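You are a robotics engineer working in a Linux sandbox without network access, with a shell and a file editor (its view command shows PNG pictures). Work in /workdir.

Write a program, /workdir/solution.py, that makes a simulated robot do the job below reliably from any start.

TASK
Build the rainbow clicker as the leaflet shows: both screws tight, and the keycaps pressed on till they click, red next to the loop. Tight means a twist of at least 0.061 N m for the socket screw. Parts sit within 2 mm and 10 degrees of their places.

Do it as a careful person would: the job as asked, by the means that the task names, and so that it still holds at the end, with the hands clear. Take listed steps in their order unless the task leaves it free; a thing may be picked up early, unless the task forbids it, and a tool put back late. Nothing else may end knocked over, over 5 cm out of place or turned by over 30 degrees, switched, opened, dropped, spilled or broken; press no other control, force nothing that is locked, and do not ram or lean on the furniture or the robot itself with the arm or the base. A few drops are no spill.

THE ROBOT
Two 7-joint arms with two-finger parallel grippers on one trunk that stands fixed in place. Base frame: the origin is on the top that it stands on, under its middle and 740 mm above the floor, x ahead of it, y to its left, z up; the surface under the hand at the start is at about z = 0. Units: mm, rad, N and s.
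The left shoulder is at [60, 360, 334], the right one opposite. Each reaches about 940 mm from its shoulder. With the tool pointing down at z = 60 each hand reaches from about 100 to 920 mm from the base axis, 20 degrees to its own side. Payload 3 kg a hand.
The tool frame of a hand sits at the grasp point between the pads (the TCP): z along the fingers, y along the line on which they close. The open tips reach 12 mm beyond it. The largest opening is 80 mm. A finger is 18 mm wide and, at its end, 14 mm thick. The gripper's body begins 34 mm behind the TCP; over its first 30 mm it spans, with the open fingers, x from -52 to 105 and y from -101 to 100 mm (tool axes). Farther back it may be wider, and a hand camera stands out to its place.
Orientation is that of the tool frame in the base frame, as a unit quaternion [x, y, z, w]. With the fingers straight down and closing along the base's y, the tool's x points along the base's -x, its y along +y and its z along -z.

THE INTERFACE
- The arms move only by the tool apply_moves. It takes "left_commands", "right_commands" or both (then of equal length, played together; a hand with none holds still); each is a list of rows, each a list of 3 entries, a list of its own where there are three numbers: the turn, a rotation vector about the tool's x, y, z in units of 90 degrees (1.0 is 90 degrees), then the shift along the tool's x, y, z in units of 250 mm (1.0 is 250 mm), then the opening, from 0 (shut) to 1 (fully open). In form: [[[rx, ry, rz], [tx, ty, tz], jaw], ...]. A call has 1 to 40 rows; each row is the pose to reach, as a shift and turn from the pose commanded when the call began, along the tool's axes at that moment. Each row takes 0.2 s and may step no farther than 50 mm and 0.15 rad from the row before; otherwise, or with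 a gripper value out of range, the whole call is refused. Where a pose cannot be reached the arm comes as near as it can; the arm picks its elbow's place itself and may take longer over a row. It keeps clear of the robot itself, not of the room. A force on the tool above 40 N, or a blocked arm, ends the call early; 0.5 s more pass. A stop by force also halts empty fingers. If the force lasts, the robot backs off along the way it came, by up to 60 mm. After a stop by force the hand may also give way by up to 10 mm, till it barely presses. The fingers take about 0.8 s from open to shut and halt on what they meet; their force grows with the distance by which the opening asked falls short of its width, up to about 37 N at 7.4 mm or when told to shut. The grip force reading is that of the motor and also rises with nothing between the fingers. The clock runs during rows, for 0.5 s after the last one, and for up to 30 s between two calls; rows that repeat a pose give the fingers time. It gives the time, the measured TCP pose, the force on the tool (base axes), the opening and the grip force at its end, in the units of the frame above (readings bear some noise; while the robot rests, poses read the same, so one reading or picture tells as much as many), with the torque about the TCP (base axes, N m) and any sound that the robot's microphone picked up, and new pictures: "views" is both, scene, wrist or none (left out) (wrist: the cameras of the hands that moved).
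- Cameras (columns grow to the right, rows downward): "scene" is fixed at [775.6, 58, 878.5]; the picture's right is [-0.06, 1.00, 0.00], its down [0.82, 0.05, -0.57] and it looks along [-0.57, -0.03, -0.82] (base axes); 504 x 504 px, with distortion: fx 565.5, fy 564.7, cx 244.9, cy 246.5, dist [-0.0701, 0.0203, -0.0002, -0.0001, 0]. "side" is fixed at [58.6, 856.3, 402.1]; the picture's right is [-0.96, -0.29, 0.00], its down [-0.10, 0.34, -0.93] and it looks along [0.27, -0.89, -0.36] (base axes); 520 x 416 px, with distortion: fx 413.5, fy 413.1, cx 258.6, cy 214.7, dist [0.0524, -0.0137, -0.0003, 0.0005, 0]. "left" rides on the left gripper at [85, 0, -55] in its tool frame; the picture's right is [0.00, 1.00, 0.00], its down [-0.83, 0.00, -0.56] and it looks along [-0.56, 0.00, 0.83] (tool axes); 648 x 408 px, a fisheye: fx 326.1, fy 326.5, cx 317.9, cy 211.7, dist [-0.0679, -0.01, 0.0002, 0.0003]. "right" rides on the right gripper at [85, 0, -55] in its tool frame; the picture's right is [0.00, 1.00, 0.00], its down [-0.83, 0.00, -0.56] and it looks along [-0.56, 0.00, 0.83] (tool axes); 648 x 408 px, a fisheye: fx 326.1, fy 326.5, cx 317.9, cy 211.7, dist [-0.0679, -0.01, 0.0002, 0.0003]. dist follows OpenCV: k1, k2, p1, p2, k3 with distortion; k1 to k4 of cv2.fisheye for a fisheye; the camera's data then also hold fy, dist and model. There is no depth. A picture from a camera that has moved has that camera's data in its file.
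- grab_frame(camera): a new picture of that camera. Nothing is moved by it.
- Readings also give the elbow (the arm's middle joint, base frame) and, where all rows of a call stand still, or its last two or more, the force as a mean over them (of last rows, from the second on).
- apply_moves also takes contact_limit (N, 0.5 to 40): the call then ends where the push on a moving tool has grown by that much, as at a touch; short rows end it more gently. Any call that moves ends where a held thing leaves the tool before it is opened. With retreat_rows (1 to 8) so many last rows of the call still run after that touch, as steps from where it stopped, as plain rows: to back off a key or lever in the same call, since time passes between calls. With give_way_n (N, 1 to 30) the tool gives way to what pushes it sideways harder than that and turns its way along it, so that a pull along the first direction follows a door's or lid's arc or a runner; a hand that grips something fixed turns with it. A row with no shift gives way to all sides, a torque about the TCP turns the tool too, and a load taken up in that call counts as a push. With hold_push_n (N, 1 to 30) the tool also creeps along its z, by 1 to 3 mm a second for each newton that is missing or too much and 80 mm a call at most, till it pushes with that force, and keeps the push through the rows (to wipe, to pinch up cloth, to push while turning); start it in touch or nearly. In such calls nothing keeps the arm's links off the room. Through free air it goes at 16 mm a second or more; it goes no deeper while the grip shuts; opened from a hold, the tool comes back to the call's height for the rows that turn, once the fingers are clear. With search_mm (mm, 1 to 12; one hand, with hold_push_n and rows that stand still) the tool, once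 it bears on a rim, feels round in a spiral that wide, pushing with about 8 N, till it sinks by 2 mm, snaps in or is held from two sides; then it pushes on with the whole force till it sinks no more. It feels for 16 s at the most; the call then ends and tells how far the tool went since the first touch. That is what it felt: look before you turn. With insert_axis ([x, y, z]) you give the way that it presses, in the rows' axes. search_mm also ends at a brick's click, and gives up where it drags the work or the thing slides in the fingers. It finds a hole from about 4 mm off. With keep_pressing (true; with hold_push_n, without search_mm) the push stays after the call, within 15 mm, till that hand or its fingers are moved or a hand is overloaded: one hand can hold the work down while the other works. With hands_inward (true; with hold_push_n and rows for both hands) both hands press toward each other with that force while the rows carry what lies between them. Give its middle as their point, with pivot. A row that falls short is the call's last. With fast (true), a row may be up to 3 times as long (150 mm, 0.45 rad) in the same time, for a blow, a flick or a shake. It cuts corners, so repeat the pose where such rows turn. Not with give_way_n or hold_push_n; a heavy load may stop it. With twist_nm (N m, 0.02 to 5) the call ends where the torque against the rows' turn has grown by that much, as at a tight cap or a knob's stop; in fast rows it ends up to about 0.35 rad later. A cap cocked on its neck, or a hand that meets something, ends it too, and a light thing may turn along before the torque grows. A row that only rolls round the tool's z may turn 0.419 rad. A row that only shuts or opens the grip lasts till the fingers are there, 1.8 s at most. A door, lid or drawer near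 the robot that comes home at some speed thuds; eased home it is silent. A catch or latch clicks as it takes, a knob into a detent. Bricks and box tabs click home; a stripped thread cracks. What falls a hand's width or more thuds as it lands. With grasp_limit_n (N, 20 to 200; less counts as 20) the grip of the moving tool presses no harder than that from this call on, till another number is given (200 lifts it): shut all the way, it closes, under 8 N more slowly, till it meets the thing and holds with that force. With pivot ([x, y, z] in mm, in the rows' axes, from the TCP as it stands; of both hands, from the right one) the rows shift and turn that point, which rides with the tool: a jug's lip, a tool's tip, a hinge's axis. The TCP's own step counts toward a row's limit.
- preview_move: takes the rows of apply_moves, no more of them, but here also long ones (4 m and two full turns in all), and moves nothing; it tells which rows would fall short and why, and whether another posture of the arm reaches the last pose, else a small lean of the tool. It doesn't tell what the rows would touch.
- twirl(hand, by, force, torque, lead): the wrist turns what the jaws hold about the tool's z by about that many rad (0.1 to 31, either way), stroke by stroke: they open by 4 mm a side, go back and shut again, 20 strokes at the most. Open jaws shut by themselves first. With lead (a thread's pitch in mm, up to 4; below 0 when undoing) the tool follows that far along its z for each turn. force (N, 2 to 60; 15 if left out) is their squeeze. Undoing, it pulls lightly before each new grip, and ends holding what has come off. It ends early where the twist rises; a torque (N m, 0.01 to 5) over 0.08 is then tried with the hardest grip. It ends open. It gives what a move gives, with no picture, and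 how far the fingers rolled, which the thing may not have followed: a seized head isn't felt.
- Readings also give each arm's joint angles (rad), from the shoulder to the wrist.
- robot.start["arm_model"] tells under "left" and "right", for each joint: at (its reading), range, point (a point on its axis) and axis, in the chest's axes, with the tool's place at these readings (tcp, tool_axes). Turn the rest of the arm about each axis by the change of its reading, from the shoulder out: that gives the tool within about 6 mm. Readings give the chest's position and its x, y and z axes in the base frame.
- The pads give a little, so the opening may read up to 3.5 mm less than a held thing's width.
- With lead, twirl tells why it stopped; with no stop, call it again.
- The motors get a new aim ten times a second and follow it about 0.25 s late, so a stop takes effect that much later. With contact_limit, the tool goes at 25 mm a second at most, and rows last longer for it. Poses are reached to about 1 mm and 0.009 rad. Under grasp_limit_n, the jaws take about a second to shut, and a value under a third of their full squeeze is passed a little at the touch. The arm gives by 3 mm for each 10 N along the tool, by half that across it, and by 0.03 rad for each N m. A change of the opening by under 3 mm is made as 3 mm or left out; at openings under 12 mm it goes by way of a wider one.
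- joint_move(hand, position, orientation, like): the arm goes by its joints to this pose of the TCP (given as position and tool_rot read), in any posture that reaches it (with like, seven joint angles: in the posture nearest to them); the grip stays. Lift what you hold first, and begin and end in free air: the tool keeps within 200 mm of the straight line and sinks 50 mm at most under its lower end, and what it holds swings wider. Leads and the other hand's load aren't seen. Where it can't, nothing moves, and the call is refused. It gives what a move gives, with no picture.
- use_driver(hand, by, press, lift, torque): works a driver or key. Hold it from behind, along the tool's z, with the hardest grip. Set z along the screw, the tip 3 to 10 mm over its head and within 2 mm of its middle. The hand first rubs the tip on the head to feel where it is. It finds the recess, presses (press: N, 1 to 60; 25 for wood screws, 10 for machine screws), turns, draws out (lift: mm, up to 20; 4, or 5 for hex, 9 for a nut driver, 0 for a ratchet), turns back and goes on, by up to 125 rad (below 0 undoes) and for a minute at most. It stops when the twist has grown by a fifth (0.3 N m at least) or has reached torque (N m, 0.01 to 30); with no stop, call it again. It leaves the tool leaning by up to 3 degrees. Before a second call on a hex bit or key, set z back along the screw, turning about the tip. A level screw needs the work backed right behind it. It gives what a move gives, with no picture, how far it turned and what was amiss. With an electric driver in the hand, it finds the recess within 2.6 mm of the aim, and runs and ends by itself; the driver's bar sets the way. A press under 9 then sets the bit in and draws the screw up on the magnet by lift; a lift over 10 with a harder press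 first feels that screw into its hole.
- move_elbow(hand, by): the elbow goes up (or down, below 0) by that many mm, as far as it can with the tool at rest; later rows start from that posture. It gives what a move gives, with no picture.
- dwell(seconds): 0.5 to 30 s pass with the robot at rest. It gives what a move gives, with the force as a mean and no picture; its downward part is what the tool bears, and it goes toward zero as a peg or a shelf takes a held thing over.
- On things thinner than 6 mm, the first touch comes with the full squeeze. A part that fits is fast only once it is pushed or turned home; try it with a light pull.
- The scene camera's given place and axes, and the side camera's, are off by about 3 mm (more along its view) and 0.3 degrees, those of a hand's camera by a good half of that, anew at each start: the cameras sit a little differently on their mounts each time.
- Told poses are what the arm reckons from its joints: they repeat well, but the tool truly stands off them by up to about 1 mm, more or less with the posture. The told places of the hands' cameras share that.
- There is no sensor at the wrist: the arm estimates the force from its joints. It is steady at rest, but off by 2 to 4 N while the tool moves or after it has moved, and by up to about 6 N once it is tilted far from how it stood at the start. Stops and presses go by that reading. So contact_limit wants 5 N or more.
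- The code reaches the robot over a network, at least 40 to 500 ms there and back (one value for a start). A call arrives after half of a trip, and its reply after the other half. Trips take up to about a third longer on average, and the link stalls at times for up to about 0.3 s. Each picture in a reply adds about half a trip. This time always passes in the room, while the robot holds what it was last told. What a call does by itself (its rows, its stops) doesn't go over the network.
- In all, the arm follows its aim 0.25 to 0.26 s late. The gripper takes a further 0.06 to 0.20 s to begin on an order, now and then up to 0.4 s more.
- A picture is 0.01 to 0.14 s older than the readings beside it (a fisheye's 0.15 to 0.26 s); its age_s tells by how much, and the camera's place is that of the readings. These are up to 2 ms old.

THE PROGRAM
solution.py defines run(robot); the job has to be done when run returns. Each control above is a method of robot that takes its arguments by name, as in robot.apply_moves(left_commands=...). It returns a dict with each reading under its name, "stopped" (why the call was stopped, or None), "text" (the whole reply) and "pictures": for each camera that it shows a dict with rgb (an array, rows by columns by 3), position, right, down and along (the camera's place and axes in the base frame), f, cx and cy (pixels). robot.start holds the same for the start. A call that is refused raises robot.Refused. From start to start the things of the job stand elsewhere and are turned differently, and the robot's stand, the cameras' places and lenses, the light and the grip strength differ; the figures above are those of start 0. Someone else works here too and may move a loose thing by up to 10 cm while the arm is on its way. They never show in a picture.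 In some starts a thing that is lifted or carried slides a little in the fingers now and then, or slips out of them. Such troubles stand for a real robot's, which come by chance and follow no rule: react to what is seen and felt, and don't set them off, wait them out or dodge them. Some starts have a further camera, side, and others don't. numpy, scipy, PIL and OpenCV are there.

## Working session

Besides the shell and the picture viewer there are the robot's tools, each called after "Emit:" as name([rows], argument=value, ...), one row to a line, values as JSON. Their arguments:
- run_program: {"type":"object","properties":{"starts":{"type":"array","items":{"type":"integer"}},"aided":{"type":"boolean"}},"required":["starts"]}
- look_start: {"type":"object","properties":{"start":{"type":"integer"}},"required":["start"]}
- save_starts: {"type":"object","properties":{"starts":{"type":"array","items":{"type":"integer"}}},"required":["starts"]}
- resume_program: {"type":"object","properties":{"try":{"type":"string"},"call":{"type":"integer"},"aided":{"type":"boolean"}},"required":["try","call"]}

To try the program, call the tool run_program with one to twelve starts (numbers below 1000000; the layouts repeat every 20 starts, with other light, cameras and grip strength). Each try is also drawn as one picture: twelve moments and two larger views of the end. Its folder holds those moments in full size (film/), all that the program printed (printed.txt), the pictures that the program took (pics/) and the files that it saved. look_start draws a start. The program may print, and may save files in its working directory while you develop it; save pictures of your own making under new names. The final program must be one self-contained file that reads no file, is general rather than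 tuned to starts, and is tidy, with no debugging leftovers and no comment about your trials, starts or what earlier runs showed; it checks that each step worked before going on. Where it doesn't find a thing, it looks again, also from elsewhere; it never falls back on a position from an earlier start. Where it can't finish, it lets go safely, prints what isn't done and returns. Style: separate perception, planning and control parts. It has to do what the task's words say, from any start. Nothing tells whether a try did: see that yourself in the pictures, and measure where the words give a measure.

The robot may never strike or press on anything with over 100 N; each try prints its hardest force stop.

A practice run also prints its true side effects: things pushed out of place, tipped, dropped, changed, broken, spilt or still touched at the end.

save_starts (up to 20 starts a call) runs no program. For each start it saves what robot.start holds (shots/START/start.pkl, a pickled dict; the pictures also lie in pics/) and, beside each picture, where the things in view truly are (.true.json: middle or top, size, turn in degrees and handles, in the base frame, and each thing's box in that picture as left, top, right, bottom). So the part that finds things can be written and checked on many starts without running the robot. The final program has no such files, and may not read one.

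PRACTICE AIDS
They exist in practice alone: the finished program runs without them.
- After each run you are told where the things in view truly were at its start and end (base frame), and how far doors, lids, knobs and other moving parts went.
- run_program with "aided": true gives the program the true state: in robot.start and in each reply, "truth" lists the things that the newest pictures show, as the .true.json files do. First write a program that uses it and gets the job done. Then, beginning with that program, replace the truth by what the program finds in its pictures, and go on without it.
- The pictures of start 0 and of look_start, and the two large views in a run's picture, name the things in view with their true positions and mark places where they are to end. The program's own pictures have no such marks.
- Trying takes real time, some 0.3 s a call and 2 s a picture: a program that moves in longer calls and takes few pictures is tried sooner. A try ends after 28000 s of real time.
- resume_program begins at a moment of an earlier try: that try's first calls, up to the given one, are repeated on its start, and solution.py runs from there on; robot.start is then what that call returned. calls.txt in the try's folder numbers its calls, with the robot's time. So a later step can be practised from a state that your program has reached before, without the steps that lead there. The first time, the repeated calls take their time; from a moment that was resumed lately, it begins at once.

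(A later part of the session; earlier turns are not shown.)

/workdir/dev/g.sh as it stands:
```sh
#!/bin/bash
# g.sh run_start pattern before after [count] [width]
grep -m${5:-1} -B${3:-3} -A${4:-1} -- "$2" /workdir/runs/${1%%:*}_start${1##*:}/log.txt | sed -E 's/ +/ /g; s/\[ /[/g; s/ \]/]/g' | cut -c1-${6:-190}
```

```bash
cd /workdir && for s in 113 127 129; do dev/g.sh 050:$s "key misses" 7 0 2 140 | grep -v fit_case; done;  dev/g.sh 050:124 "does not turn" 12 0 1 140| grep -v fit_case
```

```text
1307.2 press 6.5 went 6.3 to 111.28 [-0.2 -1.2 0.4] 23.4
1310.2 press 6.5 went 3.1 to 108.18 [0.2 -1.9 2.1] 23.4
1314.0 tip [0.24 -0. 85.01] -> [2.35 0.3 84.67]
1324.1 spin [-95.1 1.2 17.1] 16.1 -> [-97.2 1.9 16.5] [-0. -1. 15.] tw 0.01 0.09 by 4.34 
1339.7 spin [-94.8 1.5 16.4] 13.7 -> [-97.1 2.2 15.9] [-2. -0. 16.] tw 0.09 0.15 by 4.34 
1350.9 SETBACK the key misses the screw v112
1280.1 spin [92.4 1.8 15.5] 17.7 -> [93.6 1.7 15.] [1. 0. 14.] tw -0.04 -0.11 by 4.34 
1292.4 spin [93.8 0.2 12.] 4.3 -> [94.4 0.4 11.4] [-1. 0. 1.] tw 0.03 -0.02 by 4.35 
1304.7 spin [93.9 1. 11.3] 8.6 -> [94.5 0.5 10.5] [0. 1. 5.] tw 0.0 -0.05 by 4.34 
1314.0 spin [94.3 0.2 10.7] 6.4 -> [94.4 0.7 10.] [-2. 0. 5.] tw 0.0 -0.04 by 4.35 
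1324.0 spin [94.1 0.5 11.6] 10.7 -> [94.3 1.3 9.1] [1. 0. 2.] tw -0.02 -0.05 by 4.34 
1333.8 spin [92.6 2. 12.] 17.7 -> [93. 3.3 10.2] [2. -1. 10.] tw 0.04 0.03 by 4.35 
1343.5 spin [93.6 1. 7.6] -0.6 -> [93.6 0.2 7.] [-1. 0. 1.] tw -0.03 -0.05 by 4.34 
1352.0 SETBACK the key misses the screw v110
 890.6 spin [-94.8 1.5 12.9] 11.8 -> [-95.2 0.6 10.9] [0. 1. 6.] tw 0.02 0.01 by 4.34 
 901.0 spin [-94.5 1.5 12.2] 10.2 -> [-94.6 1.2 8.8] [-3. 2. 0.] tw -0.03 -0.02 by 4.35 
 912.7 spin [-94.2 1.4 11.7] 10.6 -> [-94.1 1.3 11.4] [2. -1. 1.] tw -0.14 -0.01 by 2.18 STOP
 914.6 spin [-94.1 1.3 11.4] 0.6 -> [-93.8 1.6 11.8] [-1. 1. 0.] tw -0.01 -0.18 by 0.5 
 924.6 spin [-94.2 -0.1 11.6] 10.1 -> [-95.9 0.1 10.] [1. 2. 6.] tw 0.11 -0.35 by 4.35 
 937.6 spin [-94.8 -0.1 11.2] 7.7 -> [-96.5 -0.5 11.2] [-0. 2. 8.] tw 0.0 -0.14 by 4.34 
 950.7 spin [-95.8 0.3 11.1] 9.7 -> [-97.2 -0.2 11.2] [-1. 1. 10.] tw 0.08 0.06 by 4.34 
 959.3 SETBACK the key misses the screw v87
--
1035.3 take bring the screwdriver to its place right c32 [250.81 -72.17 114.45] y111.1 t175.7 [1. -0.2 0. 2.9 -0.2 0.4 -2.] cpu0.5
1036.1 fit_driver v90 (array([0., 0., 0.]), array([0., 0., 0.]), 'TRUE [0. -0.1 -0.2] y60.0 t0')
1040.2 press 6.5 went 6.0 to 109.44 [0.5 -0.1 0.2] 23.5
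1042.7 press 6.5 went 2.7 to 106.74 [0.7 0.6 4.2] 23.5
1045.5 tip [-5.88 -0.51 82.98] -> [-0.93 0.49 83.4]
1051.2 SETBACK the key misses the screw v91
 671.7 tip [-0.16 -0. 85.01] -> [-0.25 -0.6 85.32]
 682.7 spin [-94.3 -0.3 14.2] 10.6 -> [-94.6 1.3 14.2] [2. -0. 1.] tw -0.11 0.09 by 4.2 STOP
 684.5 spin [-94.6 1.3 14.2] 1.0 -> [-94.5 1. 14.2] [2. 1. 2.] tw 0.09 -0.2 by 0.5 
 695.7 spin [-94.4 -0.2 15.4] 14.5 -> [-94.3 0.7 13.5] [3. -2. 6.] tw -0.06 -0.12 by 4.35 
 703.9 spin [-94.4 -0.2 14.6] 11.3 -> [-94.6 0.5 13.] [1. 1. 2.] tw -0.19 0.27 by 0.73 STOP
 705.7 spin [-94.6 0.5 13.] 1.6 -> [-94.9 0.2 13.] [2. 1. -0.] tw 0.27 -0.05 by 0.49 
 713.7 spin [-94.9 1. 15.8] 16.1 -> [-94. 0.2 12.8] [-0. -2. 9.] tw 0.01 -0.07 by 4.35 
 721.6 spin [-94.3 -0.3 15.4] 16.8 -> [-95.3 -0.1 15.3] [2. 0. 1.] tw -0.29 0.17 by 0.76 STOP
 723.4 spin [-95.3 -0.1 15.3] 1.2 -> [-95.1 -0.2 15.4] [1. -2. 1.] tw 0.17 -0.2 by 0.51 
 733.5 spin [-94.6 1. 15.1] 15.0 -> [-94.4 1.9 14.] [0. -1. 10.] tw -0.1 0.1 by 4.35 
 741.0 spin [-94.5 1.8 14.6] 15.8 -> [-95.1 0.9 14.9] [-0. -0. 3.] tw -0.18 -0.07 by 1.0 STOP
 742.8 spin [-95.1 0.9 14.9] 3.2 -> [-96. 1.4 15.] [2. 0. 1.] tw -0.07 -0.11 by 0.5 
 744.8 SETBACK the screw does not turn v84
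```

```bash
cd /workdir && wc src/*.py dev/*.py && cat src/8_steps.py
```

```text
   161    689   5252 src/0_geometry.py
   355   2130  17677 src/1_perception.py
   149    925   7558 src/2_scene.py
   316   2281  17081 src/3_parts.py
   494   3269  26030 src/4_planning.py
   291   2314  17978 src/5_handling.py
   293   1385  13113 src/6_control.py
   203   1176  10595 src/7_job.py
   460   2233  21520 src/8_steps.py
    51    140   2976 dev/ba.py
    43    380   2582 dev/cam.py
    26    115   1511 dev/census.py
    21    183   1296 dev/chaos.py
    33     90   1900 dev/dv.py
    10     46    660 dev/ed.py
    13     58    682 dev/fits.py
    19    103   1233 dev/flips.py
    20     69   1108 dev/fv.py
    14     61    781 dev/high.py
   163   1184   9403 dev/hooks.py
     9     36    428 dev/kit.py
   107    715   5344 dev/lib0.py
    17     60    832 dev/mont.py
    34    130   2360 dev/off.py
     7     42    508 dev/rs.py
    14     61    650 dev/slips.py
    13     97    974 dev/sm.py
    10     54    441 dev/sp.py
    14     39    826 dev/t1.py
    10     42    812 dev/t2.py
    16     64   1023 dev/t_census.py
    42    151   2881 dev/t_edge.py
    22     81   1444 dev/t_exit.py
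    19    103   1455 dev/t_fit.py
    27    106   1831 dev/t_lost.py
    26     87   1172 dev/t_lost0.py
    23     82   1429 dev/t_plan.py
    35    124   2371 dev/t_shape.py
    20     68   1153 dev/t_survey.py
    18     53    954 dev/t_sweep.py
    30    293   2434 dev/x_edge.py
    16    117    956 dev/x_inspect.py
    37    268   2384 dev/x_self.py
  3701  21704 195598 total
# ======================================================================================
# The job: taking parts and putting them down
# ======================================================================================

# Where to try, in this order, round a place at which something does not go in.
PROBES = np.vstack([np.zeros(3), ring(1, 0, 4)[[0, 2, 1, 3]], ring(2, 0, 2), square(2, 0)])


class Handler(Scout):
    """Takes parts, measures how they sit in the fingers, and puts them down."""

    def __init__(self, robot):
        super().__init__(robot)
        self.fees = {kind: {(hand, kind.holds[0]): 0 for hand in HANDS} for kind in [*STOCK, DRIVER]}

    @property
    def loaded(self):
        """The arm that holds a part, if any."""
        return next((arm for arm in self.arms.values() if arm.load), None)

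    def fetch(self, kind, tasks):
        """Takes a part in the hold that its tasks need, laying it down on the way if it lies badly."""
        fees = self.fees[kind] = self.handling.fees(kind, tasks)
        arm = self.loaded
        if arm:
            fee = self.handling.least_cost(tasks(arm.hand, arm.load))
            if arm.load.chances > 0 and fee < min(fees.values(), default=np.inf) + 50:
                return arm
            self.put_down(arm)
        if not fees:
            raise NoWay(f"neither hand can bring the {kind.name} to its place")
        for _ in range(5):
            part = self.locate(kind)
            if self.seize(part) or (self.examine_neighbours(part) and self.seize(part)):
                part.chances = 2
                return self.loaded
            if part.ready and kind not in STOCK:
                raise NoWay(f"found no way to take the {kind.name}")
            self.shift(part)
        raise Setback(f"cannot get the {kind.name} to lie well")

    def seize(self, part):
        """Takes a part in its final hold, if it lies well for that."""
        grasps = self.handling.final_grasps(part, self.fees[part.kind]) if part.ready else []
        try:
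            way = self.pilot.take(grasps, f"take the {part.kind.name}", 110 if part.kind in STOCK else np.inf)
        except NoWay:
            return False
        self.pick(part, *way)
        return True

    def shift(self, part):
        """Takes a part in any hold and puts it down where it lies better. If that is hard, makes room for it."""
        grasps, part.backing = self.handling.interim_grasps(part), 0.7 * part.backing
        others = {replace(option, cost=option.cost + 130): other for other in self.world.neighbours(part)
                  if other.measured for option in itertools.islice(self.handling.interim_grasps(other), 10)}
        for _ in range(4):
            try:
                option, arm = self.pilot.take([*itertools.islice(grasps, 30), *others], f"get at the {part.kind.name}")
            except NoWay:
                continue
            self.pick(others.get(option, part), option, arm)
            return self.put_down(arm)
        if self.world.floor(part.place) > self.world.table and norm(from_base(part.place)) < 102:
            return self.shove_mat(part.place)
        raise NoWay(f"cannot get at the {part.kind.name}")

    def shove_mat(self, place):
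        option, arm = self.pilot.take(self.handling.shoves(place), "push the mat")
        _, start, end = option.poses
        arm.settle(start, tolerance=1)
        self.shaken = True
        arm.nudge(end.p - start.p, pace=3, contact_limit=22)
        arm.nudge(0.2 * (start.p - end.p))
        arm.nudge(UP * 35)
        self.find_case_again()
        self.first_views = self.survey(stray=False)

    def pick(self, part, option, arm):
        kind, (above, grasp) = part.kind, option.poses
        view = arm.look()
        seen, score = refit([view], kind, part.pose)
        if view.sees(part.place) and score < 0:
            self.handling.failures.append(grasp)
            raise Setback(f"the {kind.name} is no longer where it was")
        if part.ready and grasp.R[2, 2] < -0.97 and kind not in (SCREW, DRIVER) and score > kind.convincing / 2:
            above, grasp, part.pose = (seen @ part.pose.inverse @ pose for pose in (above, grasp, part.pose))
        arm.move(above)
        arm.settle(grasp)
        if kind is SCREW and part.flat:
            arm.press(2.5)
            part.pose = part.pose.shifted(UP * np.clip(arm.lowest - self.world.floor(part.place), -1.5, 1.5))
            arm.nudge(0.5 * UP)
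        arm.grip(0.0)
        part.backing, part.measured, part.flat, part.chances = 2.0, False, False, 0
        if not 2.5 < arm.width < option.opening - 3:
            self.handling.failures.append(grasp)
            part.backing = self.trust(kind, part.place)
            self.dead_ends.append((kind, part.place))
            for neighbour in self.world.neighbours(part):
                neighbour.measured = False
            raise Setback(f"missed the {kind.name}")
        arm.load, part.held = part, squeezed(kind, arm.pose.inverse @ part.pose)
        arm.move(above, reach=10)

    def put_down(self, arm):
        """Frees a hand: the screwdriver goes back in its holder, the plate on its rest, the others on a free spot."""
        part = arm.load
        if part.kind is DRIVER:
            with suppress(NoWay, BadHold):
                return self.stow(arm)
        if part.kind is TOP_PLATE:
            options = self.handling.homings(arm.hand, part)
        else:
            options = self.handling.releases(arm.hand, part, round(arm.width), self.fees[part.kind])
        option, _ = self.pilot.take(options, f"lay the {part.kind.name} down")
        arm.settle(option.poses[1].shifted(3 * UP), tolerance=1.5)
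        arm.press(4)
        self.handling.failures.append(option.poses[1])
        self.let_go(arm)

    def stow(self, arm):
        """Stands the screwdriver in its holder."""
        driver, holder = arm.load, self.world.holder
        option, _ = self.pilot.take(self.handling.homings(arm.hand, driver), "reach the holder")
        view = arm.look()
        self.measure_hold(driver, [view])
        seen = align([view], HOLDER, sweep([view], HOLDER, holder, 9), LEVEL)
        if edge_share([view], HOLDER, seen) > 0.55:
            holder = seen
        home = Pose(holder.p, option.poses[1].R @ driver.held.R)
        self.feel_in(arm, home.shifted(UP * 10) @ driver.held.inverse, depth=HOLDER_HEIGHT - 6, spread=1.5)
        arm.press(12)
        self.let_go(arm, rise=50)
        driver.pose, driver.flat = home, True

    def let_go(self, arm, rise=28.0):
        part, arm.load = arm.load, None
        part.pose, part.held = arm.pose @ part.held, None
        arm.grip(max(arm.width + 9, 16))
        arm.nudge(UP * rise)
        part.clicked, arm.clicked = arm.clicked and part.kind in CAPS, False
        return part

    def measure_hold(self, part, views):
        """Measures a held part in the last of some views, and rules it out of them all."""
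        kind, pose = part.kind, fit_hold(views[-1], part.kind, part.held)
        if pose is None:
            raise BadHold(f"the {kind.name} has slid in the fingers")
        part.held = views[-1].tool.inverse @ pose
        for view in views:
            view.cover(kind.boxes(view.tool @ part.held, 0.5))

    def feel_in(self, arm, tool, depth, spread):
        """Lowers the held part by `depth` into its seat, trying a little aside where it meets the rim."""
        mouth = tool.p[2] + depth
        for offset in spread * PROBES:
            arm.settle(tool.shifted(tool.levelled().R @ offset + UP * (depth + 1.5)))
            for level in sorted({mouth - min(depth, 3), tool.p[2]}, reverse=True):
                arm.press(arm.pose.p[2] - level + 1)
                if arm.pose.p[2] > level + 1.4:
                    break
            else:
                return
            arm.nudge(UP * (mouth + 2 - arm.pose.p[2]))
        self.handling.failures.append(tool)
        raise Setback(f"the {arm.load.kind.name} does not go in")

    def recover(self, setback):
        """Gets the hands off the table after a setback, and takes note of what they have lost or run into."""
        arm, bumped = self.loaded, isinstance(setback, Bump) and self.loop_side is not None
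        if bumped:
            self.handling.failures += self.pilot.latest[:2]
        if arm:
            arm.grip(0.0)
        if arm and arm.width < 2:
            part = self.let_go(arm, rise=15)
            part.pose = part.kind.standing(part.pose, self.world.floor(part.place))
            return
        self.shaken |= bumped
        if arm:
            if arm.load.chances > 0 and isinstance(setback, NoWay):
                self.handling.handicaps[arm.hand] += 100
            arm.load.chances -= 2 if isinstance(setback, (BadHold, NoWay)) else 1
            arm.nudge(UP * 15)
            return
        for arm in self.arms.values():
            if arm.pose.p[2] < 150:
                if arm.opening == 0:
                    arm.grip(max(arm.width + 8, 14))
                arm.nudge(UP * 30)
        if isinstance(setback, NoWay) and self.pilot:
            with suppress(Setback):
                self.pilot.park()


# ======================================================================================
# The job: the steps of the leaflet
# ======================================================================================

# Heights above the top of the case.
SWITCH_SEAT, CAP_SEAT = -5.0, 11.0
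LOOSE_SCREW, TIGHT_SCREW = -0.3, -4.5
SOCKET_DEPTH = 3.5
DRIVEN_TIP = TIGHT_SCREW + 16.8 - SOCKET_DEPTH
# The least twist that the arm can tell from its own friction, well above what makes a screw tight (N m).
FIRM_TWIST = 0.25


class Job(Handler):
    """Builds the clicker step by step, checking each step."""

    def measure_case(self, views):
        case = fit_case(views, clicker_shape(self.world.parts, self.world.surface), self.world.case)
        if case is None or apart(case, self.world.case) > 3:
            self.shaken = True
            raise Setback("the case is not where it was")
        self.world.move_case(case)

    def aim(self, arm, tasks, asides=(0,)):
        """Brings the held part over its task and measures both there; gives the tool's poses for the task."""
        part, hold = arm.load, arm.load.held
        option, _ = self.pilot.take(tasks(arm.hand, part), f"bring the {part.kind.name} to its place")
        seats = [self.world.case.inverse @ pose @ part.held for pose in option.poses[1:]]
        views = []
        for aside in asides:
            if aside:
                arm.move(option.poses[0] @ Pose([0, aside, 0]))
            views.append(arm.look())
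        self.measure_hold(part, views)
        if norm(part.held.p - hold.p) > 20:
            raise BadHold(f"the {part.kind.name} has swung in the fingers")
        self.measure_case(views)
        return [self.world.case @ seat @ part.held.inverse for seat in seats]

    def sits(self, views, kind, seat):
        """Whether the views show a part of this kind in a seat."""
        pose = self.world.case @ seat
        if kind is SCREW:
            return any(screw_shows(view, self.world.case, seat) for view in views)
        if kind is TOP_PLATE:
            seen, score = refit(views, kind, pose)
        else:
            shape = Shape(standing_out(kind, BASE, self.world.surface - seat.p[2]), pitch=kind.shape.pitch)
            seen = align(views, shape, pose, LEVEL)
            score = agreement(views, shape, seen)[0]
        return score > 0.7 * kind.convincing and norm(seen.p - pose.p) < 2

    def confirm(self, part, seat, views):
        """Checks by its click or by eye, from up to four sides, that a part sits in a seat, and takes note of it."""
        while not (part.clicked or views and self.sits(views[-1:], part.kind, seat)):
            if len(views) == 4:
                return False
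            views.append(self.view(self.handling.looks(part.place, views, [part]), f"the {part.kind.name}"))
        part.seat, part.pose = seat, self.world.case @ seat
        self.note(part.kind, [])
        return True

    def build_in(self, insert, seat, kind):
        """Puts a part in a seat. A small one that was lost over the seat may sit in it already."""
        for part in self.world.loose(kind) if kind in STOCK else ():
            over = not part.measured and norm((part.pose.p - self.world.case(seat.p))[:2]) < 8
            if over and self.confirm(part, seat, []):
                return
        arm = insert(kind, seat)
        if not self.confirm(self.let_go(arm), seat, [arm.look()]):
            raise Setback(f"the {kind.name} does not sit in its place")

    def make_way(self):
        """Slides the mat a little away from the robot if an arm's base leaves no room to turn a screw."""
        for x in SCREW_HOLES * 2:
            fees = self.handling.fees(DRIVER, partial(self.handling.strokes, [x, 0, DRIVEN_TIP]))
            if min(fees.values(), default=np.inf) > 110:
                with suppress(NoWay):
                    self.shove_mat(self.world.case([x, 0, 0]))

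    def insert_switch(self, kind, seat):
        tasks = partial(self.handling.placings, seat, 28)
        arm = self.fetch(kind, tasks)
        self.feel_in(arm, *self.aim(arm, tasks), depth=5, spread=1.2)
        return arm

    def insert_plate(self, kind, seat):
        tasks = partial(self.handling.placings, seat, 26)
        arm = self.fetch(kind, tasks)
        tool, = self.aim(arm, tasks, (-45, 45))
        arm.move(tool.shifted(UP * 20))
        self.feel_in(arm, tool, depth=5, spread=1.2)
        return arm

    def insert_screw(self, kind, seat):
        """Sets a screw's tip in its hole in the plate, through which it drops when let go."""
        tasks = partial(self.handling.placings, raised(seat, PLATE_SEAT), 12)
        arm = self.fetch(kind, tasks)
        tool, = self.aim(arm, tasks, (10,))
        arm.move(tool.shifted(UP * 12))
        self.feel_in(arm, tool.shifted(-UP * 3), depth=3, spread=0.7)
        return arm

    def insert_cap(self, kind, seat):
        """Sets a keycap on its stem, feeling for that if the cap stands high, and presses it down."""
        tasks = partial(self.handling.placings, seat, 24)
        arm = self.fetch(kind, tasks)
        tool, = self.aim(arm, tasks)
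        arm.settle(tool.shifted(UP * 5))
        arm.press(5.5)
        if arm.pose.p[2] > tool.p[2] + 1.6 and not arm.clicked:
            arm.feel_round()
        arm.press_till_click()
        return arm

    def measure_tip(self, arm, tool, spot):
        """Sets the driver's tip down on a spot of the plate to feel its height, then measures it there by eye."""
        driver = arm.load
        arm.settle(tool.shifted(spot + UP * 9 - tool(driver.held.p)), tolerance=2)
        for _ in range(3):
            height = arm.pose.p[2]
            arm.press(6.5)
            if height - arm.pose.p[2] < 5:
                break
        tip = along_sight(arm.pose(driver.held.p), arm.pose(CAMERA_PLACE), spot[2])
        driver.held = swung(driver.held, arm.pose.inverse(tip))
        arm.nudge(UP * 3.5)
        view = arm.look()
        driver.held = swung(driver.held, view.tool.inverse(fit_tip(view, view.tool @ driver.held)))
        view.cover(DRIVER.boxes(view.tool @ driver.held, 0.5))
        arm.nudge(UP * 13)
        self.measure_case([view])

    def stroke(self, arm, start, angle):
        """Sets the driver in, turns it and comes back. Gives the tip's height and whether the screw stood firm."""
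        tip = arm.load.held.p
        arm.settle(start, tolerance=0.4)
        arm.nudge(-UP * 7, pace=2.5)
        if start.p[2] - arm.pose.p[2] > 6.6:
            raise Setback("the key misses the screw")
        firm = (arm.spin(tip, strides(0, angle, 0.28), twist_nm=FIRM_TWIST)
                and arm.spin(tip, strides(0, 0.5, 0.1), twist_nm=FIRM_TWIST))
        height = self.world.case.inverse(arm.pose(tip))[2]
        # A key that is wedged in its socket lifts the work with it; a wiggle lets that drop.
        back = [0, 0] + firm * [-0.06, -0.12, -0.18, -0.09, 0, 0.06, 0.12, 0]
        back += list(strides(0, -arm.turned_from(start), 0.42))
        arm.spin(tip, back, rises=np.minimum(3.5 * np.arange(1, len(back) + 1), 7))
        return height, firm

    def tighten(self, x):
        """Turns a screw till it is down and has stood firm against two strokes."""
        tasks = partial(self.handling.strokes, [x, 0, DRIVEN_TIP])
        screw, = [part for part in self.world.seated(SCREW) if part.seat.p[0] == x]
        arm = self.fetch(DRIVER, tasks)
        poses = self.aim(arm, tasks)
        sixths, socket = len(poses) - 1, self.world.case.inverse @ poses[0] @ arm.load.held
        self.measure_tip(arm, poses[0], self.world.case([x - 13 * np.sign(x), 0, PLATE_SEAT]))
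        tool = self.world.case @ socket @ arm.load.held.inverse
        arm.move(tool.shifted(UP * 14))
        lowest, firm, misses = [DRIVEN_TIP + LOOSE_SCREW - TIGHT_SCREW], 0, 0
        while firm < 2:
            start = tool.shifted(0.8 * PROBES[misses % 5] + UP * (lowest[-1] + 5 - DRIVEN_TIP))
            height, stood = self.stroke(arm, start, stroke_angle(sixths))
            misses += height > lowest[-1] + 1.5
            lowest.append(np.clip(height, DRIVEN_TIP, lowest[-1]))
            firm += stood and height < DRIVEN_TIP + 2.5
            if firm < 2 and len(lowest) > 28 // sixths and lowest[-28 // sixths] - lowest[-1] < 0.3:
                self.handling.failures.append(tool)
                raise Setback("the screw does not turn")
        screw.seat = Pose([x, 0, TIGHT_SCREW])
        arm.load.chances = 2
        arm.nudge(UP * 20)

    def return_driver(self):
        if self.loaded:
            self.put_down(self.loaded)
        for _ in range(3):
            driver = self.locate(DRIVER)
            if driver.ready:
                return
            self.shift(driver)
        raise Setback("the screwdriver does not stay in its holder")

    def fit_cap(self, kind):
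        """Presses a keycap on; if it has not clicked while it was held, once more with the fingertips."""
        if not self.world.seated(kind):
            self.build_in(self.insert_cap, Pose([-self.loop_side * POCKETS[CAPS.index(kind)], 0, CAP_SEAT]), kind)
        cap, = self.world.seated(kind)
        if not cap.clicked:
            top = cap.pose(2 * kind.middle)
            option, arm = self.pilot.take(self.handling.touches(top, HANDS, 4.0), f"press the {kind.name}")
            arm.settle(option.poses[1].shifted(UP * 4), tolerance=1)
            arm.press(4)
            arm.press_till_click()
            arm.nudge(UP * 25)
            cap.clicked, arm.clicked = arm.clicked, False
        if not cap.clicked:
            cap.seat, cap.measured, cap.flat = None, True, True
            raise Setback(f"the {kind.name} does not click")

    def steps(self):
        yield "finding the kit", self.learn_table
        yield "making room for the screwdriver", self.make_way
        for number, x in enumerate(POCKETS, 1):
            yield f"switch {number}", partial(self.build_in, self.insert_switch, Pose([x, 0, SWITCH_SEAT]), SWITCH)
        yield "the top plate", partial(self.build_in, self.insert_plate, Pose(UP * PLATE_SEAT), TOP_PLATE)
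        for number, x in enumerate(SCREW_HOLES, 1):
            yield f"screw {number}", partial(self.build_in, self.insert_screw, Pose([x, 0, LOOSE_SCREW]), SCREW)
        for number, x in enumerate(SCREW_HOLES, 1):
            yield f"tightening screw {number}", partial(self.tighten, x)
        yield "putting the screwdriver back", self.return_driver
        for kind in CAPS:
            yield f"the {kind.name}", partial(self.fit_cap, kind)
        yield "checking that the screwdriver still stands", self.return_driver

    def attempt(self, step, patience=14):
        """Does a step, trying anew after each setback as long as the patience lasts."""
        if self.handling:
            self.handling.handicaps = dict.fromkeys(HANDS, 0)
        while True:
            try:
                if self.shaken:
                    self.find_case_again()
                return step()
            except Setback as setback:
                self.recover(setback)
                patience -= setback.weight
                if patience <= 0:
                    raise

    def withdraw(self):
        """Puts down whatever is still held and takes the hands clear."""
        if self.loaded:
            self.put_down(self.loaded)
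        if self.pilot:
            self.pilot.park()

    def abandon(self):
        """Lowers whatever is still held till it touches something, and lets go of it there."""
        arm = self.loaded
        if arm:
            lowest = min(arm.lowest, (arm.pose @ arm.load.held)(arm.load.kind.corners)[:, 2].min())
            arm.nudge(UP * (self.world.table - lowest), pace=15, contact_limit=7)
            self.let_go(arm, rise=80)

    def build(self):
        steps = list(self.steps())
        try:
            while steps:
                self.attempt(steps[0][1])
                steps.pop(0)
            print("The clicker is built.")
        except Setback as setback:
            print(f"Gave up: {setback}. Not done: {', '.join(name for name, _ in steps)}.")
        try:
            self.shaken = False
            self.attempt(self.withdraw, patience=6)
        except Setback as setback:
            print(f"The hands are not parked: {setback}.")
            self.abandon()


def run(robot):
    Job(robot).build()
```

```bash
cd /workdir && cat src/7_job.py && cat dev/hooks.py
```

```text
# ======================================================================================
# The job: finding things
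# ======================================================================================

# Camera places (for the left hand) and tilts from which the whole table is seen.
SURVEY = [(400, 400, 380, 34), (270, 300, 370, 42), (270, 150, 370, 48), (400, 110, 380, 32)]
# The hand's yaws and tilts for seeing the case from all round.
KIT_LOOKS = np.array([(0, 0), (-80, 10), (0, 40), (90, 0), (170, 10)]) * DEG
# How much more than convincing the fit of a dull part has to be as long as there are other places to look.
CAUTION = 0.07


class Scout:
    """Takes the cameras round the table and keeps the model of the room up to date."""

    def __init__(self, robot):
        self.arms = {hand: Arm(robot, hand) for hand in HANDS}
        chest = Pose(robot.start["chest position"], turn(turn_vector(np.transpose(robot.start["chest axes"]))))
        self.chains = {hand: Chain(robot.start["arm_model"][hand], chest) for hand in HANDS}
        self.world = self.handling = self.pilot = self.loop_side = None
        self.first_views, self.dead_ends, self.surveys = [], [], 0
        self.shaken = False  # whether the mat may have slid

    def survey_poses(self, hand, stray=False):
        """The poses of a survey. Stray ones look from somewhat elsewhere each time."""
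        aside = stray * leaning(2.4 * self.surveys)[:, 0]
        for x, y, z, tilt in SURVEY:
            axes = tool_axes(0.3 * aside[1], tilt * DEG)
            yield Pose([x, y * SIDE[hand], z] + 30 * aside - axes @ CAMERA_PLACE, axes)

    def first_survey(self):
        for arm in self.arms.values():
            above = raised(arm.pose, 345)
            arm.follow([between(arm.pose, above), between(above, parking(arm.hand))])
        self.first_views = []
        for hand in ("left", "right"):
            for pose in self.survey_poses(hand, self.surveys > 0):
                self.arms[hand].move(pose)
                self.first_views.append(self.arms[hand].look())
            if hand == "left":
                self.arms[hand].move(parking(hand))
        self.surveys += 1
        return list(self.first_views)

    def survey(self, stray):
        views = []
        for hand in sorted(HANDS, key=lambda hand: hand != self.pilot.active):
            for pose in self.survey_poses(hand, stray):
                with suppress(NoWay):
                    views.append(self.view([Option(0, hand, [pose], 80.0)], "the table"))
        self.surveys += 1
        return views

    def view(self, options, what):
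        _, arm = self.pilot.take(options, f"see {what}")
        view = arm.look()
        if arm.load:
            view.cover(arm.load.kind.boxes(view.tool @ arm.load.held, 2))
        return view

    def kit_views(self, hand, looks):
        views = []
        for yaw, tilt in looks:
            with suppress(NoWay):
                views.append(self.view(self.handling.overviews(hand, -SIDE[hand] * yaw, tilt), "the kit"))
        return views

    def fit_kit(self, views, plate, case, height_slack):
        """Measures the kit and the cameras; gives the kit's frame and the top plate's pose."""
        (plate, case), mounts = calibrate(views, [PLATE, case_shape()], [plate, case], height_slack)
        kit = Pose([*case.p[:2], (case.p[2] - CASE_HEIGHT + plate.p[2] - PLATE_REST[2]) / 2], leaning(case.yaw))
        for hand, arm in self.arms.items():
            own = [view for view in views if view.hand == hand]
            arm.mount, arm.gains = mounts[hand], arm.gains * white_balance(own, kit)
            for view in own:
                arm.corrected(view)
        return kit, Pose([*plate.p[:2], kit.p[2] + PLATE_REST[2]], plate.R)

    def furnish(self, world, plate, views, active):
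        """Takes up a new model of the room, with the parts that the views show."""
        world.parts = [Part(TOP_PLATE, plate, measured=True, flat=True)]
        planner = Planner(self.chains, world)
        self.world, self.handling, self.pilot = world, Handling(planner), Pilot(self.arms, planner, active)
        for kind in STOCK:
            self.note(kind, sightings(views, kind, world))

    def feel_case(self, hand):
        """How much higher than it looks a hand feels the top of the case to be."""
        option, arm = self.pilot.take(self.handling.touches(self.world.case.p, [hand], 12.0), "touch the case")
        arm.settle(option.poses[1].shifted(UP * 3), tolerance=1)
        arm.press(6)
        error = arm.lowest - self.world.case.p[2]
        arm.nudge(UP * 25)
        return error

    def learn_table(self):
        views = self.first_survey()
        plate = spot_plate(views, 18)
        if plate is None:
            raise Setback("cannot find the kit")
        plate = search(views, PLATE, [plate], lattice(*[np.arange(-4, 5)] * 2, np.arange(-8, 9, 2)))[0]
        kit, plate = self.fit_kit(views, plate, plate @ Pose(UP * CASE_HEIGHT - PLATE_REST), 50)
        scenery = find_leaflet(views, kit), find_cloths(views, kit)
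        self.furnish(World(kit, *scenery), plate, views, "right")
        for hand in ("right", "left"):
            views += self.kit_views(hand, KIT_LOOKS)
        kit, plate = self.fit_kit(views, plate, self.world.case, 50)
        self.world.move_kit(kit)
        self.world.move_case(kit.shifted(UP * CASE_HEIGHT))
        errors = []
        for hand in ("left", "right"):
            with suppress(NoWay):
                errors.append(self.feel_case(hand))
        rise = UP * np.mean([error for error in errors if abs(error) < 2.8] or [0])
        kit, plate = self.fit_kit(views, plate.shifted(rise), self.world.case.shifted(rise), 0.02)
        self.furnish(World(kit, *scenery), plate, views, self.pilot.active)
        self.loop_side = loop_side(views, self.world.case)

    def find_case_again(self):
        views = self.kit_views(self.pilot.active or "left", KIT_LOOKS[:3])
        case = views and fit_case(views, clicker_shape(self.world.parts, self.world.surface), self.world.case, span=45)
        self.shaken = False
        if not case:
            raise Lost("cannot find the case")
        self.world.move_case(case)

    def trust(self, kind, place):
        """What is left of the trust in a place after the times that no such part was to be had there."""
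        return 0.6 ** sum(other is kind and norm(place - at) < 20 for other, at in self.dead_ends)

    def note(self, kind, seen):
        """Takes the likeliest of the sightings and of the known loose parts of a kind as its parts."""
        parts = self.world.loose(kind)
        for place, backing in seen:
            if all(norm((place - part.place)[:2]) > 14 for part in parts):
                parts.append(Part(kind, kind.posed(place, np.eye(3)), backing * self.trust(kind, place)))
        others = [part for part in self.world.parts if part not in parts]
        missing = STOCK.get(kind, 1) - sum(part.kind is kind for part in others)
        spare = 2 if missing and kind in (SWITCH, SCREW) else 0
        self.world.parts = others + sorted(parts, key=lambda part: -part.backing)[:missing + spare]

    def leads(self, kind):
        """Sightings to follow up in turn, each time with less caution: those noted, then those of fresh surveys."""
        yield [], CAUTION
        for stray, caution in ((False, CAUTION), (True, CAUTION / 2), (True, 0)):
            views = self.survey(stray)
            yield sightings(views, kind, self.world, tight=True, before=self.first_views), caution
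            yield sightings(views, kind, self.world), caution

    def locate(self, kind):
        """Finds a loose part of a kind and measures how it lies. The screwdriver is first looked for in its holder."""
        for seen, caution in self.leads(kind):
            if kind is DRIVER and not any(part.flat for part in self.world.loose(kind)):
                self.world.parts.append(Part(kind, self.world.holder, 3.0, flat=True))
            for _ in range(3 if seen else 6):
                if seen:
                    self.note(kind, seen)
                part = max(self.world.loose(kind), key=lambda part: part.backing, default=None)
                if part and self.examine(part, caution):
                    self.note(kind, [])
                    return part
        raise Lost(f"cannot find the {kind.name}")

    def examine(self, part, caution=CAUTION):
        """Looks at a part from close by. If it is not there, notes what is to be seen round about."""
        kind, place, views, near = part.kind, part.place, [], []
        enough = kind.convincing + (0 if kind in CAPS else caution)
        while len(views) < 4:
            views.append(self.view(self.handling.looks(place, views, [part]), f"the {kind.name}"))
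            if len(views) < (2 if kind.faces else 3):
                continue
            (pose, score), flat = refit(views, kind, part.pose) if part.flat else (None, 0), True
            if score > enough:
                break
            seen = sightings(views[-2:], kind, self.world, place, 70, tight=True)
            near = [at for at, _ in seen if norm((at - place)[:2]) < 30] or near
            if near:
                pose, score, flat = fit_part(views, kind, min(near, key=lambda at: norm(at - place)), self.world)
            if score < kind.convincing / 2 or (flat and score > kind.convincing + 0.1):
                break
        known = self.world.seated(kind) + [other for other in self.world.loose(kind) if other.measured]
        if score > enough and all(other is part or norm(pose(kind.middle) - other.place) > 6 for other in known):
            part.backing = part.backing if part.measured else max(part.backing, 1.0)
            part.pose, part.flat, part.measured = pose, flat, True
            self.world.make_room(part.place)
            return True
        self.dead_ends.append((kind, place))
        self.handling.failures += [view.tool for view in views]
        self.world.parts.remove(part)
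        seen = sightings(views[-2:], kind, self.world, place, 140)
        self.note(kind, [(at, 0.8 * backing) for at, backing in seen if backing > 0.35])
        return False

    def examine_neighbours(self, part):
        """Measures the parts round a part that are known only roughly; tells whether there were any."""
        rough = [other for other in self.world.neighbours(part) if not other.measured]
        for other in rough:
            if other in self.world.parts:
                with suppress(NoWay):
                    self.examine(other)
        return bool(rough)


# ---- practice hooks
import pickle, time, sys, traceback
np.set_printoptions(precision=2, suppress=True, linewidth=200)
_log = open('log.txt', 'w'); _S = dict(t=0., n=0, truth=None, t0=time.time(), job=None)
def log(*a): print(f"{_S['t']:6.1f}", *[round(float(x), 2) if isinstance(x, (float, np.floating)) else x for x in a], file=_log, flush=True)
def P(p): return f"{p.p.round(2)} y{p.yaw/DEG:.1f} t{p.tilt/DEG:.1f}" if p else None
def hook(cls, name):
    def deco(f):
        g = getattr(cls, name) if cls else globals()[name]
        w = lambda *a, **k: f(g, *a, **k)
        setattr(cls, name, w) if cls else globals().__setitem__(name, w)
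    return deco
@hook(Arm, 'play')
def _(f, s, *a, **k):
    r = f(s, *a, **k); _S['t'] = s.reply['time_s']
    if (r and 'torque' not in r) or s.reply.get('heard'): log('   STOP' if r else '   HEARD', s.hand, r and r.split('hand): ')[-1].split('; the comm')[0], s.reply.get('heard'), s.reading('contact_force'), s.width)
    return r
@hook(Arm, 'look')
def _(f, s):
    if _S['t'] - _S.get('begun', 1e9) > 900: raise TimeoutError
    v = f(s); v.n = _S['n']; _S['n'] += 1; v.truth = _S['truth'] = s.reply.get('truth'); w = _S['job'].world
    pickle.dump(dict(pic=v.picture, hand=s.hand, p=s.pose.p, R=s.pose.R, width=s.width, mount=s.mount, gains=s.gains, truth=v.truth, t=_S['t'],
                     kit=w and (w.kit.p, w.kit.R), case=w and (w.case.p, w.case.R), q=s.joints, held=s.load and (s.load.kind.name, s.load.held.p, s.load.held.R)), open(f'v{v.n:03d}.pkl', 'wb'))
    return v
@hook(Arm, 'can_pass')
def _(f, s, poses):
    g = s.robot.preview_move; box = []
    class Spy:
        Refused = s.robot.Refused
        def preview_move(_, **k):
            try: box.append(g(**k))
            except Exception as e: box.append(dict(text=repr(e))); raise
            return box[-1]
    real = s.robot; s.robot = Spy()
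    try: r = f(s, poses)
    finally: s.robot = real
    if not r: log('   preview no', s.hand, P(poses[-1]), len(poses[::-(len(poses) // 20 + 1)]), box[-1]['text'].split('(', 1)[-1][:90].replace('\n', ' ').replace('the arm would meet the ', ''))
    return r
@hook(Pilot, 'assume')
def _(f, s, arm, q):
    q0 = arm.joints; r = f(s, arm, q); _S['t'] = arm.reply['time_s']
    if not r or np.abs(arm.joints - q).max() > 0.2: log('   POSTURE', arm.hand, r, q0, q, arm.joints)
    return r
@hook(Pilot, 'change_posture')
def _(f, s, o, q):
    t = _S['t']; r = f(s, o, q)
    if _S['t'] > t + 1: log('   change', r, f"{_S['t'] - t:.0f}s")
    return r
@hook(Pilot, 'take')
def _(f, s, options, what, *x):
    t = time.process_time(); o, a = f(s, options, what, *x); t = time.process_time() - t
    if not what.startswith(('see the kit', 'park', 'see the table')) or t > 3: log('  take', what, o.hand, f'c{o.cost:.0f}', P(o.poses[-1]), a.joints.round(1), f'cpu{t:.1f}')
    return o, a
@hook(Scout, '__init__')
def _(f, s, robot): f(s, robot); _S['job'] = s
_old = Setback.__init__
def _new(s, *a): _old(s, *a); log('SETBACK', *a, f"v{_S['n']-1}")
Setback.__init__ = _new
def T(kind, place):
    nm = {'switch': 'key switch', 'screw': 'socket screw', 'screwdriver': 'hex screwdriver', 'top plate': 'top plate'}.get(kind.name, 'keycap')
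    ts = [t for t in _S['truth'] or [] if t['name'] == nm]
    if not ts: return ''
    t = min(ts, key=lambda t: norm(place - t['centre'])); return f"TRUE {(t['centre'] - place).round(1)} y{t['yaw']} t{t['tilt']}"
def C(kind, pose): return pose(UP * (kind.corners[:, 2].max() + kind.corners[:, 2].min()) / 2)
@hook(None, 'fit_part')
def _(f, views, kind, place, world):
    r = f(views, kind, place, world); log('  fit', kind.name, [v.n for v in views], P(r[0]), f's{r[1]:.2f}', r[2], T(kind, C(kind, r[0]))); return r
@hook(Scout, 'learn_table')
def _(f, s):
    f(s); log('kit', P(s.world.kit), ' '.join(f'{p.kind.name[:3]}{p.place[:2].round()}{p.backing:.2f}' for p in s.world.parts))
_last = {}
@hook(None, 'align')
def _(f, views, shape, pose, *a, **k):
    r = f(views, shape, pose, *a, **k); fr = sys._getframe(2).f_code.co_name
    fr = sys._getframe(3).f_code.co_name if fr == 'refit' else fr
    if fr not in ('fit_part', 'examine', '<listcomp>', 'fit_plate', 'fit_driver', 'fit_case', 'best_near'):
        kind = next((k for k in [SWITCH, SCREW, TOP_PLATE, DRIVER] + CAPS if k.shape is shape), None)
        log('   ', fr, f'v{views[-1].n}', 'd', ((r.p - pose.p) @ views[-1].tool.levelled().R), (pose.twist_to(r)[3:] / DEG).round(1), f'ag{agreement(views, shape, r)[0]:.2f} es{edge_share(views, shape, r):.2f}', T(kind, C(kind, r)) if kind else '')
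        pickle.dump((views[-1].n, fr, shape.solids, shape.marks, shape.pitch, r.p, r.R), open('fits.pkl', 'ab'))
    return r
@hook(None, 'fit_driver')
def _(f, v, e):
    r = f(v, e); log('    fit_driver', f'v{v.n}', r and ((r.p - e.p) @ v.tool.levelled().R, (e.twist_to(r)[3:] / DEG).round(1), T(DRIVER, C(DRIVER, r)))); return r
@hook(Arm, 'press')
def _(f, s, depth):
    z = s.pose.p[2]; r = f(s, depth); log('    press', depth, 'went', z - s.pose.p[2], 'to', s.pose.p[2] - _S['job'].world.kit.p[2], s.reading('contact_force'), s.width); return r
@hook(Arm, 'grip')
def _(f, s, o):
    f(s, o)
    if o == 0: log('    grip', s.width, s.reading('contact_force'), s.reading('finger_force'))
KINDS = {k.name: k for k in [SWITCH, SCREW, TOP_PLATE, DRIVER] + CAPS}
def enc(x):
    if isinstance(x, Kind): return ('K', x.name)
    if isinstance(x, (Pose, Box, Part, World)): return ('O', type(x).__name__, {k: enc(v) for k, v in vars(x).items()})
    return [enc(v) for v in x] if isinstance(x, list) else x
def dec(x):
    if isinstance(x, tuple) and x[0] == 'K': return KINDS[x[1]]
    if isinstance(x, tuple) and x[0] == 'O': o = object.__new__(globals()[x[1]]); vars(o).update({k: dec(v) for k, v in x[2].items()}); return o
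    return [dec(v) for v in x] if isinstance(x, list) else x
@hook(Job, 'attempt')
def _(f, s, step, **k):
    n = _S['step'] = _S.get('step', -1) + (getattr(step, '__name__', '') != 'make_way'); arg = getattr(step, 'args', [''])[-1]
    _S['t'] = max(a.reply['time_s'] for a in s.arms.values())
    log('STEP', n, getattr(step, 'func', step).__name__, getattr(arg, 'name', arg), f"real {time.time() - _S['t0']:.0f}")
    if s.world: pickle.dump(dict(step=n, t=_S['t'], world=enc(s.world), loop=s.loop_side, active=s.pilot.active, arms={h: (a.mount, a.gains, a.opening, bool(a.load)) for h, a in s.arms.items()}), open(f's{n}.pkl', 'wb'))
    _S['begun'] = _S['t']
    try: return f(s, step, **k)
    except Exception as e:
        log('GIVEUP', repr(e)); _S['begun'] = 1e9; _S['bad'] = _S.get('bad', 0) + 1; print('GIVEUP', n)
        if not isinstance(e, (Setback, TimeoutError)): log(traceback.format_exc())
        if _S['bad'] > 2: raise SystemExit
        for _ in range(3):
            with suppress(Setback):
                s.recover(None)
                if s.loaded: s.put_down(s.loaded)
                break
RESUME = None
@hook(Job, 'steps')
def _(f, s):
    steps = list(f(s))
    if RESUME:
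        d = pickle.loads(RESUME[0]); s.world = dec(d['world']); s.loop_side = d['loop']; s.surveys = 1; _S['step'] = d['step'] - 1
        pl = Planner(s.chains, s.world); s.handling, s.pilot = Handling(pl), Pilot(s.arms, pl, d['active'])
        for h, (m, g, o, l) in d['arms'].items():
            a = s.arms[h]; a.mount, a.gains, a.opening = m, g, o; a.load = next(p for p in s.world.parts if p.held) if l else None
        steps = (steps[:1] + steps[2:])[d["step"]:RESUME[1]]
    return steps
@hook(None, 'run')
def _(f, robot):
    try: f(robot)
    except BaseException as e: log(traceback.format_exc()); print('CRASH', repr(e)[:150])
@hook(Scout, 'feel_case')
def _(f, s, hand):
    r = f(s, hand); log('  felt', hand, r, 'case z', s.world.case.p[2]); return r
@hook(None, 'loop_side')
def _(f, views, case):
    log('  loop', [round(edge_share(views, LOOP, case @ Pose([111 * side, 0, 0])), 2) for side in (-1, 1)]); return f(views, case)
@hook(Arm, 'spin')
def _(f, s, tip, angles, **k):
    c = _S['job'].world.case; a = c.inverse(s.pose(tip)); F = s.reading('contact_force'); y = s.pose; t = s.reading('torque')[2]
    r = f(s, tip, angles, **k)
    if 'twist_nm' in k: log('    spin', a.round(1), F[2], '->', c.inverse(s.pose(tip)).round(1), s.reading('contact_force').round(), 'tw', t, s.reading('torque')[2], 'by', s.turned_from(y), 'STOP' * r)
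    return r
@hook(Job, 'measure_tip')
def _(f, s, arm, *a):
    h = arm.load.held; f(s, arm, *a); log('    tip', h.p, '->', arm.load.held.p)
@hook(Arm, 'raise_elbow')
def _(f, s):
    q = s.joints; f(s); log('   elbow', q, s.joints)
@hook(Arm, 'press_till_click')
def _(f, s):
    f(s); log('    click', s.clicked, 'at', s.pose.p[2] - _S['job'].world.kit.p[2])
@hook(Arm, 'feel_round')
def _(f, s):
    p = s.pose.p; f(s); log('    feel_round', s.pose.p - p, s.reading('contact_force'))
@hook(None, 'screw_shows')
def _(f, v, c, seat):
    r = f(v, c, seat); log('    screw_shows', f'v{v.n}', r, T(SCREW, c(seat.p + UP * 8.4))); return r
@hook(None, 'fit_case')
def _(f, views, shape, e, **k):
    r = f(views, shape, e, **k); log('    fit_case', f'v{views[-1].n}', r and (e.twist_to(r)[[0, 1, 5]] / [1, 1, DEG]), r and f'ag{agreement(views, shape, r)[0]:.2f} es{edge_share(views, shape, r):.2f}')
    if r: pickle.dump((views[-1].n, 'measure_case', shape.solids, shape.marks, shape.pitch, r.p, r.R), open('fits.pkl', 'ab'))
    return r
```

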